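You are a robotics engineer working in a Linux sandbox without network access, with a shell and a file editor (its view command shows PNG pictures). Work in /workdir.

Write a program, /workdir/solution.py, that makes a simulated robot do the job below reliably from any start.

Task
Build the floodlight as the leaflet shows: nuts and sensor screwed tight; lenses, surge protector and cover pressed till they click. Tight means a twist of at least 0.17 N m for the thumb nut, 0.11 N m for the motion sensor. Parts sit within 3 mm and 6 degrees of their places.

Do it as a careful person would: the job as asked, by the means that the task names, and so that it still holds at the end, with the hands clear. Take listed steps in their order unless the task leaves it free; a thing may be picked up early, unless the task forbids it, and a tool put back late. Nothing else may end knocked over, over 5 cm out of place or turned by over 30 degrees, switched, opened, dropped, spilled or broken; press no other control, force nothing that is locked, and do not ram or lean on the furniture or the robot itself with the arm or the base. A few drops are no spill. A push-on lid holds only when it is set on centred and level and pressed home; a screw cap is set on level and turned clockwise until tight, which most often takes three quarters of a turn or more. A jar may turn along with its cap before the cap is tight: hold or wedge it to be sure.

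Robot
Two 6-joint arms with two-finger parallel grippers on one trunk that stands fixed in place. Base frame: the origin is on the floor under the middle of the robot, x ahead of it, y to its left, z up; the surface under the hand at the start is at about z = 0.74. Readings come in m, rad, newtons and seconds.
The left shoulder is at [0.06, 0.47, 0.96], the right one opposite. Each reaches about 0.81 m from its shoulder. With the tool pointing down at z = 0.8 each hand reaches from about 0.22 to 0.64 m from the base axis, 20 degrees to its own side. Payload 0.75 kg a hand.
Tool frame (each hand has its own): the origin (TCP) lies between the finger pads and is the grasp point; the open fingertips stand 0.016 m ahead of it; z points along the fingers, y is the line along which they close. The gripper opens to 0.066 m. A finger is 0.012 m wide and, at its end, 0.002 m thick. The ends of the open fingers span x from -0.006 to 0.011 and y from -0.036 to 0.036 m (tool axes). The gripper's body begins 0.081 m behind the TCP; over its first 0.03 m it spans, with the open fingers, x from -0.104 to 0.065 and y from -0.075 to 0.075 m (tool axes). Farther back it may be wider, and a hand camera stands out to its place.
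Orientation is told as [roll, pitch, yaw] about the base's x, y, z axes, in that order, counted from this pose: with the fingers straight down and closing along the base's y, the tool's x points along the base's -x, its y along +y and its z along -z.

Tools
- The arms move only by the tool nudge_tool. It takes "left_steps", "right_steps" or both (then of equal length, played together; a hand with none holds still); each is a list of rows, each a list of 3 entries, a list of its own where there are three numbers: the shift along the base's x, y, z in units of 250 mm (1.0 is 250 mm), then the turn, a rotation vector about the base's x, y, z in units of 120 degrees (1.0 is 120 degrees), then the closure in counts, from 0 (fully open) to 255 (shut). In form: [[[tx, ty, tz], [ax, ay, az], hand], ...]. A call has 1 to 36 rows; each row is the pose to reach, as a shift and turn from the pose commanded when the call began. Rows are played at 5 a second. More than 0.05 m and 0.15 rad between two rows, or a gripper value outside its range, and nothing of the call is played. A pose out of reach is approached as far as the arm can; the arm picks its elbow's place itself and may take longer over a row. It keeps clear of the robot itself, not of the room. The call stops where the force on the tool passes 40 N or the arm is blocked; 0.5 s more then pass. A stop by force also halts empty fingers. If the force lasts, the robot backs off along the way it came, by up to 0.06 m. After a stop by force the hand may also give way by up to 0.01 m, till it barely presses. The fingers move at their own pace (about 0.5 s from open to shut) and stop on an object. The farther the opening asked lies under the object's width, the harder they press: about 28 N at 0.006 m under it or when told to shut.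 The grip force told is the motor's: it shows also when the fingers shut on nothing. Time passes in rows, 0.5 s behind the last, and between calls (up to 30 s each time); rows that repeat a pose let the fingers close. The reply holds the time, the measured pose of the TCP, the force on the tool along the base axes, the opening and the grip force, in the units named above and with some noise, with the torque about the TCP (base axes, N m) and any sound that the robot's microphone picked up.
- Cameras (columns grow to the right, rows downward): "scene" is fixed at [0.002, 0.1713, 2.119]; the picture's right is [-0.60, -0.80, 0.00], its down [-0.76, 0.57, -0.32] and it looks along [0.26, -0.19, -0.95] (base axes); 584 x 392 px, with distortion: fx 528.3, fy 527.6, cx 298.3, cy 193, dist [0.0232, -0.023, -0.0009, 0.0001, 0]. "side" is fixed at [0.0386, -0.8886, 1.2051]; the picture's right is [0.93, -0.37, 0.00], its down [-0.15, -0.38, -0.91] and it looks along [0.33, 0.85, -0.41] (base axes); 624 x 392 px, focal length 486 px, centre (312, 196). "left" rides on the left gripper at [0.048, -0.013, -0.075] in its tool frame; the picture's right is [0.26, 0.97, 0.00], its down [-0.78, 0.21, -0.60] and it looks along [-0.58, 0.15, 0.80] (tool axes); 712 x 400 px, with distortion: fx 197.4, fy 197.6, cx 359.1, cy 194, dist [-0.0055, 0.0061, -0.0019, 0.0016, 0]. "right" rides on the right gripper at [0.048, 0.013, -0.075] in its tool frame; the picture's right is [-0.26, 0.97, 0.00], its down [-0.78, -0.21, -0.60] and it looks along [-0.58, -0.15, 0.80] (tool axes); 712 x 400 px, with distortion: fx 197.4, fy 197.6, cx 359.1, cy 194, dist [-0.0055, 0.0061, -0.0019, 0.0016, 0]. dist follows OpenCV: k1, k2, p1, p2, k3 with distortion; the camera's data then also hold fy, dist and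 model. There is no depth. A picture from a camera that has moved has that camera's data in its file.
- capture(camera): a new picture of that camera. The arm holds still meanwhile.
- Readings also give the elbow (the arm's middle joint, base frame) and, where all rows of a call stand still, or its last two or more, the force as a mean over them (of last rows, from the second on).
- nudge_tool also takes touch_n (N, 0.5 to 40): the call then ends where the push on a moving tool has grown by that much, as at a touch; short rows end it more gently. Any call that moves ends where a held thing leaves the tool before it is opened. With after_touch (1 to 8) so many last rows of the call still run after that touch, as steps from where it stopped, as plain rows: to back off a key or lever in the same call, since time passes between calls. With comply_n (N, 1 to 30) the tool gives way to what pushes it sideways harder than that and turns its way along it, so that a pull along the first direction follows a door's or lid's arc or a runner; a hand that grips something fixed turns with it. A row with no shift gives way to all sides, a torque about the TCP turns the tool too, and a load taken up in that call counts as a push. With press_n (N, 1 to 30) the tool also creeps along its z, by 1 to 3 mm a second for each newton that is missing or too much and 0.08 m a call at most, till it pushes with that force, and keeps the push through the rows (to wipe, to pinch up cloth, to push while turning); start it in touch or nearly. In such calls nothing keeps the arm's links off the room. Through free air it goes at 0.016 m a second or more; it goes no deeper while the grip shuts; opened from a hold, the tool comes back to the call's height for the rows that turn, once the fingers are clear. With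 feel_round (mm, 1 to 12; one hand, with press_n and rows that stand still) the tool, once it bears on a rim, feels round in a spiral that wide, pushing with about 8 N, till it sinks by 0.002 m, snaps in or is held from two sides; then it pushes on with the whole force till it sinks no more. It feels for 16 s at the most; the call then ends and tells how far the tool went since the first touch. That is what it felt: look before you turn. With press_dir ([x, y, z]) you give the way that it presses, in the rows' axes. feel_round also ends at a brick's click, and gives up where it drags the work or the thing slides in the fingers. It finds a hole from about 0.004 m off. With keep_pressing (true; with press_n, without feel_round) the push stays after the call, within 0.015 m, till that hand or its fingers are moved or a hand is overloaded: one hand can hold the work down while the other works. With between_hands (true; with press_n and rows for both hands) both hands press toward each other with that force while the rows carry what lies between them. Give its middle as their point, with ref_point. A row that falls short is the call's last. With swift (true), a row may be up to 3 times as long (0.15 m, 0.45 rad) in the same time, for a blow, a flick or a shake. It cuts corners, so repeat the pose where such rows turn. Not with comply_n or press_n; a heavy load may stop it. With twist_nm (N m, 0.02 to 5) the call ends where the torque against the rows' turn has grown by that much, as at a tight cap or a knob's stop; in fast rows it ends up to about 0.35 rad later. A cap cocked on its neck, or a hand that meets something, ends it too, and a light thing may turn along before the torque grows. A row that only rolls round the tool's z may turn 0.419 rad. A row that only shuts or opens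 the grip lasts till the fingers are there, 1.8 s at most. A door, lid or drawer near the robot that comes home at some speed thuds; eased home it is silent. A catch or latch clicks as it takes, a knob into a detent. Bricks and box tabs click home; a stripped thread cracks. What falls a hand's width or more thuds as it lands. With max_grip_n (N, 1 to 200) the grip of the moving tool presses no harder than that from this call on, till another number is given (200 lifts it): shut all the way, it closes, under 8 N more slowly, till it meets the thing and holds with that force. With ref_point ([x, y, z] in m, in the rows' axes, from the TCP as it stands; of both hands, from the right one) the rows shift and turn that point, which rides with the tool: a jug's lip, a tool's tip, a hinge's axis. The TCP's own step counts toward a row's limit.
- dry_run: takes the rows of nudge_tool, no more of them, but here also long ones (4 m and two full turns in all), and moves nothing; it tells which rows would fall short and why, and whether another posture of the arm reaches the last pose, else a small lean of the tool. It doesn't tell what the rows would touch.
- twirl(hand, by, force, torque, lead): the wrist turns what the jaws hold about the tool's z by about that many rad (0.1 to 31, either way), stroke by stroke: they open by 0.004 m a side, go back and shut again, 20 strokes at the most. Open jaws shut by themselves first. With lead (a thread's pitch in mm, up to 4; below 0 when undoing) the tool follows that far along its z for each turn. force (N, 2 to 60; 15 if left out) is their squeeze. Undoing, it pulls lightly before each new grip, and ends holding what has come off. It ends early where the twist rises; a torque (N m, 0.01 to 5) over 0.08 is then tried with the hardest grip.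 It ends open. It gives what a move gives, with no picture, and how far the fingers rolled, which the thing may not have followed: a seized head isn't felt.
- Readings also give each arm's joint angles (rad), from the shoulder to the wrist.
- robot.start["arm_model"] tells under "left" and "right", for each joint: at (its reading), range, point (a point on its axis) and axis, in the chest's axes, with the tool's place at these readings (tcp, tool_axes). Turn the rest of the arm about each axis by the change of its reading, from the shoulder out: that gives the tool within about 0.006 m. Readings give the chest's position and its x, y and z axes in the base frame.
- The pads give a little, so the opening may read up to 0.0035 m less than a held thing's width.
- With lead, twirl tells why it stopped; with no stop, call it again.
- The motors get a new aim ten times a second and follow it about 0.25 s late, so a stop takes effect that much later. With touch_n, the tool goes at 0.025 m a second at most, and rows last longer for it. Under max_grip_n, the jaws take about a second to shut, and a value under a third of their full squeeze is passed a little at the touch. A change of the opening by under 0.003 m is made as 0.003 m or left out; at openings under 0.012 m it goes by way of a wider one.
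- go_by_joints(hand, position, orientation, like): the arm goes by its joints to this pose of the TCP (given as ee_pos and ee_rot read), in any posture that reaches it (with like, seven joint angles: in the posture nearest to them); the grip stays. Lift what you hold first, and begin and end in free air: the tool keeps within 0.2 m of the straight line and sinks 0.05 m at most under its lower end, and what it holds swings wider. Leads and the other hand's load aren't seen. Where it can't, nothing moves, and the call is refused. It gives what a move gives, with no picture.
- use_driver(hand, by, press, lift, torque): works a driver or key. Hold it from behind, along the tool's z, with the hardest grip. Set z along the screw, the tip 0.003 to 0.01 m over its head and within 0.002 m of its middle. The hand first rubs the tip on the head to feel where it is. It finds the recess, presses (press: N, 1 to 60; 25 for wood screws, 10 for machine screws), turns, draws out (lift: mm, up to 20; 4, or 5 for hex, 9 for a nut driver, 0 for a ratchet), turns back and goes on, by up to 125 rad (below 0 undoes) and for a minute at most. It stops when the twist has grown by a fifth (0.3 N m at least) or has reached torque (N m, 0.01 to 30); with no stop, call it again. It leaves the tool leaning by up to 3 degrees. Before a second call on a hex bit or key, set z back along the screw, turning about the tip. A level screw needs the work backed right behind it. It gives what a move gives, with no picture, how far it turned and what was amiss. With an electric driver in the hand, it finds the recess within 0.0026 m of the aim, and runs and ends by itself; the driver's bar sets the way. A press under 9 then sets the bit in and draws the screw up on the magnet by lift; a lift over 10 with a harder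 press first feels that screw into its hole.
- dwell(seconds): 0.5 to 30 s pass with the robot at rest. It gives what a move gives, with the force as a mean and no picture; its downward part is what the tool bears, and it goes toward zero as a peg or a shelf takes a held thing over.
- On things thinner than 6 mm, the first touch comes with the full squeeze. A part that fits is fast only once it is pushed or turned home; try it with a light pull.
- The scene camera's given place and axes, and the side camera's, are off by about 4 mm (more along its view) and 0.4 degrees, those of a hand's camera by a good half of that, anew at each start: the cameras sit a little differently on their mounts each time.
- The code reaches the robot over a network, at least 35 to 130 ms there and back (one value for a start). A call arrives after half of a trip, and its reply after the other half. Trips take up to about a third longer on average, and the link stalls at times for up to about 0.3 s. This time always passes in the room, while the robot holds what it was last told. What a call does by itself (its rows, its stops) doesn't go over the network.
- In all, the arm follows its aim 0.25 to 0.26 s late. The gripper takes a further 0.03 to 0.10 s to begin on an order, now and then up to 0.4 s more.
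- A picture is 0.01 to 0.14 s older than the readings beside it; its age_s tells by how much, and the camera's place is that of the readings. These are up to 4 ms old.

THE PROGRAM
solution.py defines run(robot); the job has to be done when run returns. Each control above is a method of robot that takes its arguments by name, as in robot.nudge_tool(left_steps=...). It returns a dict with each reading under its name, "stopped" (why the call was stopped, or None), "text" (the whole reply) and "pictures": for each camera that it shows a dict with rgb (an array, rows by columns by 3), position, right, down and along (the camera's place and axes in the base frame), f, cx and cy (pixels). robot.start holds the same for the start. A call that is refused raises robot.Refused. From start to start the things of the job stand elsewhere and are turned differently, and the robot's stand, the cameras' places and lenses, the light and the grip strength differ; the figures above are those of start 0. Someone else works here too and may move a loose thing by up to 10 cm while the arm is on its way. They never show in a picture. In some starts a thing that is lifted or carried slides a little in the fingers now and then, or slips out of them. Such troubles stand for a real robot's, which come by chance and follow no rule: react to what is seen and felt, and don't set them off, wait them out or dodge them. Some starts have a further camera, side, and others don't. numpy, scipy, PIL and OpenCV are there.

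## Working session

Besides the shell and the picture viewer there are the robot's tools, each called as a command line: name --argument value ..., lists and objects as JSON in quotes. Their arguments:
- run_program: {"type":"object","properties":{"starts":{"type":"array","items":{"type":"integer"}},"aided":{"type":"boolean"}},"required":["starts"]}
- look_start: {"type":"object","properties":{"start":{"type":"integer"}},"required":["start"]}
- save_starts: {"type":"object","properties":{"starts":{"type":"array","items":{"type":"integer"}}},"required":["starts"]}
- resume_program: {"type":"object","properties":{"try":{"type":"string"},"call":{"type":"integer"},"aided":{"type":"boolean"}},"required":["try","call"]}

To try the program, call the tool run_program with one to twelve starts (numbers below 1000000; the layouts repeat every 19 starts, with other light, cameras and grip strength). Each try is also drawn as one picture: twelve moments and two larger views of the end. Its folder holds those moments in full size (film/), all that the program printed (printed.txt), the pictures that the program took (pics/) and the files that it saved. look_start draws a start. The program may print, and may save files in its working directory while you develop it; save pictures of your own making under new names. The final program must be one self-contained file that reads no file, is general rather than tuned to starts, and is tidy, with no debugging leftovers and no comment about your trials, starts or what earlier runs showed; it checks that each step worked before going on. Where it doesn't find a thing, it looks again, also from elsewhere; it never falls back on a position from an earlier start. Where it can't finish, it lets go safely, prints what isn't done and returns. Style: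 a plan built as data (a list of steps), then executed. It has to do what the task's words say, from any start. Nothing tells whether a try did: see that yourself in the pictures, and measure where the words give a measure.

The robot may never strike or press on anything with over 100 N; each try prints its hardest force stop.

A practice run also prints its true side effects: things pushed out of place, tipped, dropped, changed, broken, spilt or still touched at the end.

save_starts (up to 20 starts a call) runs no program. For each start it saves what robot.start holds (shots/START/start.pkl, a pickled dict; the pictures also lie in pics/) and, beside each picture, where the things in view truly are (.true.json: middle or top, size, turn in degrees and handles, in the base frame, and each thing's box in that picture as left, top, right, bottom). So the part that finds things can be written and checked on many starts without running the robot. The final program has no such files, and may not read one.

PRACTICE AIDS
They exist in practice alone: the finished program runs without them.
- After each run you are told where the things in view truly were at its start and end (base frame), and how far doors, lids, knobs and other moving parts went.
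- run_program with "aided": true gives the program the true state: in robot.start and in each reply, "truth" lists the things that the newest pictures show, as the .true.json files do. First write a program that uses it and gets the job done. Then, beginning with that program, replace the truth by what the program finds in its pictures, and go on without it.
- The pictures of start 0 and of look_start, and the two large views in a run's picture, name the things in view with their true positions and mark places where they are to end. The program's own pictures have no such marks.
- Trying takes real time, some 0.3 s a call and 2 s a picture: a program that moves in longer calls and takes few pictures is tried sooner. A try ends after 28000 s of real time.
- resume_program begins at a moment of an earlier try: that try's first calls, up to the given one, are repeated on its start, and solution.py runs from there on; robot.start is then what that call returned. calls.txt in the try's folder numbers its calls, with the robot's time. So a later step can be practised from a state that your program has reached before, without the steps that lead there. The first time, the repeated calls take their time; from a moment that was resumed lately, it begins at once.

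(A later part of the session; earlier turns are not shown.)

```bash
cd /workdir && ls && wc -l src/*.py && cat build.py
```

```text
build.py
dev
layouts.txt
lg
pics
runs
shots
solution.py
src
src_024
src_027
src_028
start0
v
  108 src/a_geom.py
  175 src/b_shapes.py
  143 src/c_vision.py
  271 src/d_arm.py
   94 src/e_plan.py
  127 src/f_chart.py
  593 src/g_job.py
 1511 total
"""build.py [final] | [until=N] [from=RUN:STEP] [extra=FILE]"""
import sys,glob,pickle
o=dict((a.split('=')+[1])[:2] for a in sys.argv[1:])
s=''.join(open(f).read() for f in sorted(glob.glob('/workdir/src/*.py')))
if 'final' not in o:
    res=None
    if 'from' in o:
        run,step=o['from'].split(':'); d=glob.glob(f'/workdir/runs/{run}*')[0]
        L=pickle.load(open(d+'/log.pkl','rb')); off=int(open(d+'/calls.txt').read().strip().split('\n')[-1].split()[0])-max(l.get('n',0) for l in L)
        l=[l for l in L if l['kind']=='state' and l['step']==int(step)][0]; res=pickle.dumps(l['state']); print('resume',d,'at call',l['n']+off)
    s+=open('/workdir/dev/hooks.py').read()+f"RESUME={res!r}\nUNTIL={o.get('until',99)}\nONLY=[{o.get('only','')}]\n"
    if 'extra' in o: s+=open(o['extra']).read()
open('/workdir/solution.py','w').write(s); compile(s,'s','exec')
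```

```bash
cd /workdir && cat src/a_geom.py src/b_shapes.py
```

```text
"""Builds the floodlight in the order of its leaflet.

The fixed camera tells roughly where things lie. Each hand camera then fits edge models to what it
sees: the floodlight's body and the fingers calibrate the arm, and the part in the fingers tells how
it is held. The soft joints are steered one by one across their friction.

Lengths are millimetres, angles radians and poses 4 x 4 matrices. A part's frame has its origin in
the middle of its underside, z up and y along its longer side.
"""
import contextlib
import itertools
import re
from dataclasses import dataclass, replace

import cv2
import numpy as np
from scipy.optimize import linear_sum_assignment, linprog
from scipy.spatial import ConvexHull
from scipy.spatial.transform import Rotation

DEG = np.pi / 180
TABLE = 740.0
UP = np.array([0.0, 0.0, 1.0])


class Trouble(Exception):
    """A step has not worked."""


# ---------------------------------------------------------------------------------------- geometry

def pose(shift=(0, 0, 0), turn=(0, 0, 0)):
    """The pose with that origin and that rotation vector or matrix."""
    result = np.eye(4)
    turn = np.array(turn, float)
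    result[:3, :3] = turn if turn.ndim == 2 else cv2.Rodrigues(turn)[0]
    result[:3, 3] = shift
    return result


def level(x, y, z, yaw=0.0):
    return pose((x, y, z), (0, 0, yaw))


def raised(frame, height):
    return level(0, 0, height) @ frame


def inverse(frame):
    return pose(-frame[:3, 3] @ frame[:3, :3], frame[:3, :3].T)


def carry(frame, points):
    return np.asarray(points) @ frame[:3, :3].T + frame[:3, 3]


def rotation_vector(matrix):
    return Rotation.from_matrix(matrix[:3, :3]).as_rotvec()


def twist(frame):
    """A pose as six numbers: its shift and its rotation vector."""
    return np.r_[frame[:3, 3], rotation_vector(frame)]


def untwist(six):
    return pose(six[:3], six[3:])


def difference(goal, start):
    """The shift and the turn from one pose to another, along the base's axes."""
    return np.r_[goal[:3, 3] - start[:3, 3], rotation_vector(goal[:3, :3] @ start[:3, :3].T)]


def heading(frame):
    return np.arctan2(frame[1, 0], frame[0, 0])


def wrapped(angle):
    return (angle + np.pi) % (2 * np.pi) - np.pi


def slant(frame):
    return np.arccos(np.clip(frame[2, 2], -1, 1))


def apart(first, second):
    """The distance between two poses as seen from above."""
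    return np.linalg.norm(first[:2, 3] - second[:2, 3])


def near(first, second, distance, angle):
    miss = difference(first, second)
    return np.linalg.norm(miss[:3]) < distance and np.linalg.norm(miss[3:]) < angle


def unit(vectors):
    return vectors / (np.linalg.norm(vectors, axis=-1, keepdims=True) + 1e-12)


def spread(x, y, z, roll, pitch, yaw):
    """The covariance of a twist from its deviations in millimetres and degrees."""
    return np.diag([x, y, z, roll * DEG, pitch * DEG, yaw * DEG]) ** 2


FINGERS_DOWN = pose(turn=(0, np.pi, 0))


# ------------------------------------------------------------------------------------------ shapes

def line_samples(start, end, step):
    start, end = np.array(start, float), np.array(end, float)
    count = int(np.linalg.norm(end - start) / step + 0.5)
    shares = (np.arange(count)[:, None] + 0.5) / max(count, 1)
    return start + shares * (end - start), np.tile(unit(end - start), (count, 1))


def circle_samples(centre, radius, height, step):
    angles = np.linspace(0, 2 * np.pi, max(6, int(2 * np.pi * radius / step)), endpoint=False)
    cos, sin = np.cos(angles), np.sin(angles)
    return np.c_[centre + radius * np.c_[cos, sin], np.full(len(cos), height)], np.c_[-sin, cos, 0 * cos]


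def slab_span(eye, rays, low, high):
    """Where rays enter and leave the room between parallel planes."""
    first, second = (low - eye) / rays, (high - eye) / rays
    return np.minimum(first, second), np.maximum(first, second)


def tube_span(eye, rays, centre, radius):
    """Where rays enter and leave an endless upright tube."""
    offset = eye[:2] - centre
    square, linear = (rays[:, :2] ** 2).sum(1), rays[:, :2] @ offset
    under_root = linear ** 2 - square * (offset @ offset - radius ** 2)
    root = np.sqrt(np.maximum(under_root, 0))
    return np.where(under_root > 0, (-linear - root) / square, np.inf), (root - linear) / square


class Block:
    """An upright box (two half sizes) or cylinder (a radius), with its rough colours and its holes."""

    def __init__(self, centre, half, heights, top, side=None, holes=()):
        self.centre, self.half = np.array(centre, float), np.array(half, float)
        self.low, self.high = heights
        self.top = np.ones(3) * top
        self.side = self.top / 2 if side is None else np.ones(3) * side
        self.holes = holes

    def moved(self, x, y, z):
        holes = [(np.add(centre, (x, y)), radius) for centre, radius in self.holes]
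        return Block(self.centre + (x, y), self.half, (self.low + z, self.high + z), self.top, self.side, holes)

    def cast(self, eye, rays):
        """The depth and the colour at which each ray meets the block."""
        lid, floor = slab_span(eye[2], rays[:, 2], self.low, self.high)
        if self.half.ndim:
            near, far = slab_span(eye[:2], rays[:, :2], self.centre - self.half, self.centre + self.half)
            near, far = near.max(1), far.min(1)
        else:
            near, far = tube_span(eye, rays, self.centre, self.half)
        depth, on_top = np.maximum(near, lid), lid >= near
        depth[(depth > np.minimum(far, floor)) | (depth < 0)] = np.inf
        for centre, radius in self.holes:
            near, far = tube_span(eye, rays, np.array(centre), radius)
            inside = on_top & (near < lid) & (lid < far)
            depth[inside] = np.where(far < floor, far, np.inf)[inside]
            on_top &= ~inside
        return depth, np.where(on_top[:, None], self.top, self.side)

    def curves(self, eye, step):
        """Points and tangents on all that may show as an edge from the eye."""
        if self.half.ndim:
            corners = self.centre + self.half * [(1, 1), (-1, 1), (-1, -1), (1, -1)]
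        else:
            offset = eye[:2] - self.centre
            opening = np.arccos(min(1.0, self.half / np.linalg.norm(offset)))
            angles = np.arctan2(offset[1], offset[0]) + np.array([-opening, opening])
            corners = self.centre + self.half * np.c_[np.cos(angles), np.sin(angles)]
        for corner in corners:
            yield line_samples((*corner, self.low), (*corner, self.high), step)
        for height in (self.high, self.low) if self.high - self.low > 1 else (self.high,):
            for centre, radius in self.holes:
                yield circle_samples(centre, radius, height, step)
            if self.half.ndim:
                for start, end in zip(corners, np.roll(corners, 1, 0)):
                    yield line_samples((*start, height), (*end, height), step)
            else:
                yield circle_samples(self.centre, self.half, height, step)


class Hull:
    """The convex hull of some corners: it hides what lies behind it, but has no edges to be fitted."""

    def __init__(self, corners, colour):
        self.planes, self.colour = ConvexHull(corners).equations, np.ones(3) * colour

    def cast(self, eye, rays):
        slopes = rays @ self.planes[:, :3].T + 1e-9
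        depths = -(self.planes[:, :3] @ eye + self.planes[:, 3]) / slopes
        near, far = np.where(slopes < 0, depths, 0).max(1), np.where(slopes > 0, depths, np.inf).min(1)
        return np.where(near < far, near, np.inf), np.tile(self.colour, (len(rays), 1))

    def curves(self, eye, step):
        return ()


def cast(scene, eye, rays):
    """The depth and the colour that a scene, a list of (shape, pose) pairs, has along each ray."""
    depth, colour = np.full(len(rays), np.inf), np.tile(WOOD, (len(rays), 1))
    for shape, frame in scene:
        local_eye, local_rays = carry(inverse(frame), eye), rays @ frame[:3, :3] + 1e-12
        for solid in shape:
            own_depth, own_colour = solid.cast(local_eye, local_rays)
            nearer = own_depth < depth
            depth[nearer], colour[nearer] = own_depth[nearer], own_colour[nearer]
    return depth, colour


def walls(centre, half, thickness, heights):
    """The four walls of a rim or a pocket."""
    (x, y), (depth, width), inset = centre, half, thickness / 2
    return [block for sign in (-1, 1) for block in (
        Block((x + sign * (depth - inset), y), (inset, width), heights, 135, 55),
        Block((x, y + sign * (width - inset)), (depth, inset), heights, 135, 55))]


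def dome(radius, base, top, colour, layers):
    """Half an ellipsoid as a stack of discs."""
    angles = np.arange(1, layers + 1) / (layers + 1) * np.pi / 2
    return [Block((0, 0), radius * np.cos(a), (base, base + (top - base) * np.sin(a)), colour, colour)
            for a in angles]


def finger_corners(opening):
    """The corners of each finger in the tool's frame."""
    corners = [(x, y, 17) for x in (-2.5, 11) for y in (-0.7, 3.5)]
    corners += [(-14.5, -0.7, -56), (-14.5, 30, -56), (25, -0.7, -40), (26, 30, -40)]
    return [(np.array(corners) + (0, opening / 2, 0)) * (1, side, 1) for side in (-1, 1)]


def finger_shape(opening):
    """Both fingers and their roots in the tool's frame."""
    outline = (-15, -53), (-15, -90), (33, -90), (33, -48), (26, -39)
    roots = [[(x, side * (y + opening / 2), z) for x, z in outline for y in (-0.7, 48)] for side in (-1, 1)]
    return [Hull(corners, 42) for corners in finger_corners(opening) + roots]


WOOD = np.array([130.0, 98.0, 72.0])
IVORY, FROSTED, YELLOW, GLARE = (220, 212, 198), (215, 222, 220), (235, 210, 70), 240
ROW_X, STUD_Y, LENS_PITCH = -37.0, 88.0, 30.0
FLOOR_Z, PAD_Z, STUD_Z, POCKET_Z, BOSS_Z = 23.0, 33.0, 50.0, 29.0, 31.0

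LEAFLET_SHAPE = [Hull([(x, y, z) for x, z in ((-6, 0), (-6, 16), (130, 275), (200, 0)) for y in (-216, 216)], 230)]
MAT_SHAPE = [Block((0, 0), (100, 160), (2.9, 3), (62, 95, 72), (62, 95, 72))]
RACK_SHAPE = [Block((0, 0), (60, 70), (0, 6), WOOD), *[Block((0, y), (60, 5), (6, 16), WOOD) for y in (-55, 55)]]
BODY_SHAPE = [
    Block((0, 0), (75, 125), (18, FLOOR_Z), 115, 55),
    Block((ROW_X, 0), (15.75, 99.8), (FLOOR_Z, PAD_Z), 225, 90),
    Block((38, -72), 10.9, (FLOOR_Z, BOSS_Z), 45, 42),
    Block((38, -72), 5, (BOSS_Z, 40), 45, 45),
    *[Block((ROW_X, y), 2.9, (PAD_Z, STUD_Z - 1), 160, 160) for y in (-STUD_Y, STUD_Y)],
    *walls((0, 0), (75, 125), 2.5, (FLOOR_Z, 27.1)),
    *walls((38, 68.2), (20.7, 37.8), 1.8, (FLOOR_Z, POCKET_Z)),
    *walls((38, 6.1), (14.9, 14.9), 2.2, (FLOOR_Z, POCKET_Z)),
    Hull(list(itertools.product((-74, 74), (-124, 124), (3, 18))), 55),
    Hull(list(itertools.product((28, 48), (125, 144), (8, 26))), 55),
]
BOARD_LOOKS = [[Block((0, 0), (22.1, 100.1), (0, 3), 240, 170, [((0, y), 3.3) for y in (-STUD_Y, STUD_Y)])]]
PLATE_LOOKS = [[Block((0, 0), (20, 100), (0, 6), 70, 32, [((0, y), 3.2) for y in (-STUD_Y, STUD_Y)]
                      + [((0, n * LENS_PITCH), 10) for n in range(-2, 3)])]]
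NUT_LOOKS = [[Block((0, 0), 12, (4, 11.7), top, (110, 70, 12)), Block((0, 0), 11.9, (11.7, 13), top, top),
              Block((0, 0), 3.2, (13, 13.05), (60, 40, 10))] for top in ((185, 130, 35), (240, 215, 95), GLARE)]
LENS_LOOKS = [[Block((0, 0), 7, (0, 6.4), 120, 120), Block((0, 0), 12, (6.4, 15.3), FROSTED, 195),
               *dome(12.5, 15.3, 17.1, FROSTED, 3)]]
SURGE_LOOKS = [[Block((0, 0), (11.75, 11.75), (0, 24), top, (35, 55, 100))]
               for top in ((70, 105, 165), (140, 160, 215), GLARE)]
DRIVER_LOOKS = [[Block((0, 0), (18, 35), (0, 22), 235, 130), Block((x, 0), (1.85, 35), (22, 22.1), (90, 135, 205), 130)]
                for x in (-16.2, 16.2)]
COVER_LOOKS = [[Block((0, 0), (24, 60.5), (0, 30), 165, 85), Block((0, 0), (8.1, 35.1), (30, 30.1), YELLOW, YELLOW)]]
SENSOR_LOOKS = [[Block((0, 0), 16, (0, 14), 38, 32), Block((0, 0), 14, (14, 16), IVORY, IVORY),
                 *dome(14, 15.5, 29.3, IVORY, 8)]]
```

```bash
cd /workdir && cat src/c_vision.py
```

```text
# ------------------------------------------------------------------------------------------ vision

CHANNELS = np.array([[1 / 3, 1 / 3, 1 / 3], [1.2, -1.2, 0], [0.6, 0.6, -1.2]])


@dataclass
class Edges:
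    """Samples on the visible edges of a shape."""
    points: np.ndarray      # in the shape's frame
    pixels: np.ndarray
    normals: np.ndarray     # across the edge, in the picture
    contrast: np.ndarray    # the change of the channels that is expected along the normal
    slopes: np.ndarray      # pixels along the normal for each part of the shape's twist


@dataclass
class Fit:
    """Where a shape was found, how surely, and which share of its edges the picture bears out."""
    pose: np.ndarray
    covariance: np.ndarray
    score: float
    shape: list


def sample(image, pixels):
    grid = pixels.reshape(len(pixels), -1, 2).astype(np.float32)
    values = cv2.remap(image, grid, None, cv2.INTER_LINEAR, borderMode=cv2.BORDER_REPLICATE)
    return values.reshape(pixels.shape[:-1] + image.shape[2:])


class View:
    """A picture with its camera."""

    def __init__(self, picture):
        axes = np.array([picture["right"], picture["down"], picture["along"]]).T
        self.pose = pose(np.array(picture["position"]) * 1000, rotation_vector(axes))
        self.focal = np.array([picture["f"], picture.get("fy", picture["f"])])
        self.centre = np.array([picture["cx"], picture["cy"]])
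        self.distortion = picture.get("dist", np.zeros(5))
        self.rgb = np.asarray(picture["rgb"], np.float32)
        self.channels = (self.rgb @ CHANNELS.T).astype(np.float32)
        self.foreground = []

    def project(self, points):
        local = carry(inverse(self.pose), points)
        depth = np.maximum(local[..., 2], 1e-3)
        x, y = np.clip(local[..., 0] / depth, -3, 3), np.clip(local[..., 1] / depth, -3, 3)
        (k1, k2, p1, p2, k3), r = self.distortion, x * x + y * y
        gain = 1 + r * (k1 + r * (k2 + r * k3))
        return self.centre + self.focal * np.stack([x * gain + 2 * p1 * x * y + p2 * (r + 2 * x * x),
                                                    y * gain + 2 * p2 * x * y + p1 * (r + 2 * y * y)], -1)

    def shows(self, pixels):
        return ((pixels > 4) & (pixels < np.array(self.rgb.shape[1::-1]) - 5)).all(-1)

    def edges(self, shape, frame, scene):
        """The edges that the shape should show at that pose among the other things."""
        eye = carry(inverse(frame), self.pose[:3, 3])
        step = 4 * np.linalg.norm(eye) / self.focal[0]
        points, tangents = map(np.vstack, zip(*[c for solid in shape for c in solid.curves(eye, step)]))
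        seen = self.shows(self.project(carry(frame, points)))
        points, tangents = points[seen], tangents[seen]
        across = unit(np.cross(points - eye, tangents))
        pixels = self.project(carry(frame, points))
        motion = np.stack([self.project(carry(frame, points + d)) - pixels for d in np.eye(3) / 20], -1) * 20
        normals = unit(np.einsum("nij,nj->ni", motion, tangents))[:, ::-1] * (1, -1)
        normals *= np.sign(np.einsum("ni,nij,nj->n", normals, motion, across))[:, None]
        slopes = np.einsum("ni,nij->nj", normals, motion)
        rays = np.vstack([unit(points - eye) + side * across for side in (3e-4, -3e-4)]) @ frame[:3, :3].T
        depth, colour = cast([(shape, frame), *scene, *self.foreground], self.pose[:3, 3], rays)
        contrast = (colour[:len(points)] - colour[len(points):]) @ CHANNELS.T
        keep = depth.reshape(2, -1).min(0) > np.linalg.norm(points - eye, axis=1) - 1.2
        keep &= np.linalg.norm(contrast, axis=1) > 12
        return Edges(points[keep], pixels[keep], normals[keep], contrast[keep],
                     np.c_[slopes, np.cross(points, slopes)][keep])

    def measure(self, edges, reach):
        """How far along its normal each edge really lies, and how strong it is."""
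        steps = np.arange(-reach - 1.5, reach + 1.6, 0.5)
        normals = edges.normals[:, None, None]
        pixels = (edges.pixels[:, None, None] + normals * steps[:, None, None]
                  + normals[..., ::-1] * (1, -1) * np.array([[-1.5], [-0.5], [0.5], [1.5]]))
        profile = np.einsum("nsc,nc->ns", sample(self.channels, pixels).mean(2), unit(edges.contrast))
        rise = (profile[:, 4:] + profile[:, 3:-1] - profile[:, 1:-3] - profile[:, :-4]) / 3
        before, here, after, steps = rise[:, :-2], rise[:, 1:-1], rise[:, 2:], steps[3:-3]
        peaks = np.where((here >= before) & (here > after), np.maximum(here, 0), 0)
        offsets = steps + 0.25 * np.clip((before - after) / np.minimum(before - 2 * here + after, -1e-6), -1, 1)
        best = np.arange(len(peaks)), (peaks * np.exp(-(steps / reach) ** 2)).argmax(1)
        return offsets[best], peaks[best]

    def search(self, edges, frame, covariance, blur):
        """The twist, drawn from that covariance, under which the edges suit the picture best."""
        random = np.random.default_rng(0)
        chosen = random.permutation(len(edges.points))[:250]
        points, wanted = edges.points[chosen], unit(edges.contrast[chosen])
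        wanted = np.c_[wanted * edges.normals[chosen, :1], wanted * edges.normals[chosen, 1:]]
        weights = np.minimum(np.linalg.norm(edges.contrast[chosen], axis=1), 120)
        mean = np.zeros(6)
        for sigma in np.geomspace(blur, 1.0, int(3 + blur)):
            smooth = cv2.GaussianBlur(self.channels, (0, 0), sigma) * (sigma / 8)
            twists = random.multivariate_normal(mean, covariance, 600)
            moved = points @ Rotation.from_rotvec(-twists[:, 3:]).as_matrix() + twists[:, None, :3]
            pixels = self.project(carry(frame, moved))
            rise = np.concatenate([sample(cv2.Sobel(smooth, -1, *d), pixels) for d in ((1, 0), (0, 1))], -1)
            best = twists[np.argsort(np.tanh((rise * wanted).sum(2) / 14) @ weights)[-40:]]
            mean, covariance = best.mean(0), 1.3 * np.cov(best.T)
        return mean

    def fit(self, shape, frame, covariance, scene=()):
        """Finds a shape near the expected pose; the covariance is that of a twist in its own frame."""
        edges = self.edges(shape, frame, scene)
        if len(edges.points) < 8:
            return Fit(frame, covariance, 0.0, shape)
        doubt = np.sqrt(np.einsum("ni,ij,nj->n", edges.slopes, covariance, edges.slopes).mean())
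        change = self.search(edges, frame, covariance, min(0.7 * doubt, 7)) if doubt > 2 else np.zeros(6)
        prior = np.linalg.inv(covariance)
        for reach in (4, 3, 2, 2):
            edges = self.edges(shape, frame @ untwist(change), scene)
            if len(edges.points) < 8:
                return Fit(frame, covariance, 0.0, shape)
            offsets, strength = self.measure(edges, reach)
            misses = offsets
            for _ in range(6):
                weights = 1.5 * strength ** 2 / (strength ** 2 + 100) / (1 + (4 * misses / reach) ** 2)
                information = prior + edges.slopes.T @ (edges.slopes * weights[:, None])
                step = np.linalg.solve(information, edges.slopes.T @ (weights * offsets) - prior @ change)
                misses = offsets - edges.slopes @ step
            change = change + step
        borne_out = np.clip(strength / 6 - 0.3, 0, 1) * np.clip(2 - 1.5 * np.abs(misses), 0, 1)
        score = np.average(borne_out, weights=np.minimum(np.linalg.norm(edges.contrast, axis=1), 80))
        return Fit(frame @ untwist(change), np.linalg.inv(information), score, shape)

    def find(self, looks, guesses, scene=(), convincing=0.75):
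        """Tries guesses, each a pose and a covariance, till one convinces; a later one has to be clearly better."""
        best = None
        for frame, covariance in guesses:
            fit = max((self.fit(shape, frame, covariance, scene) for shape in looks), key=lambda fit: fit.score)
            if best is None or fit.score > best.score + 0.1:
                best = fit
            if best.score > convincing:
                break
        return best
```

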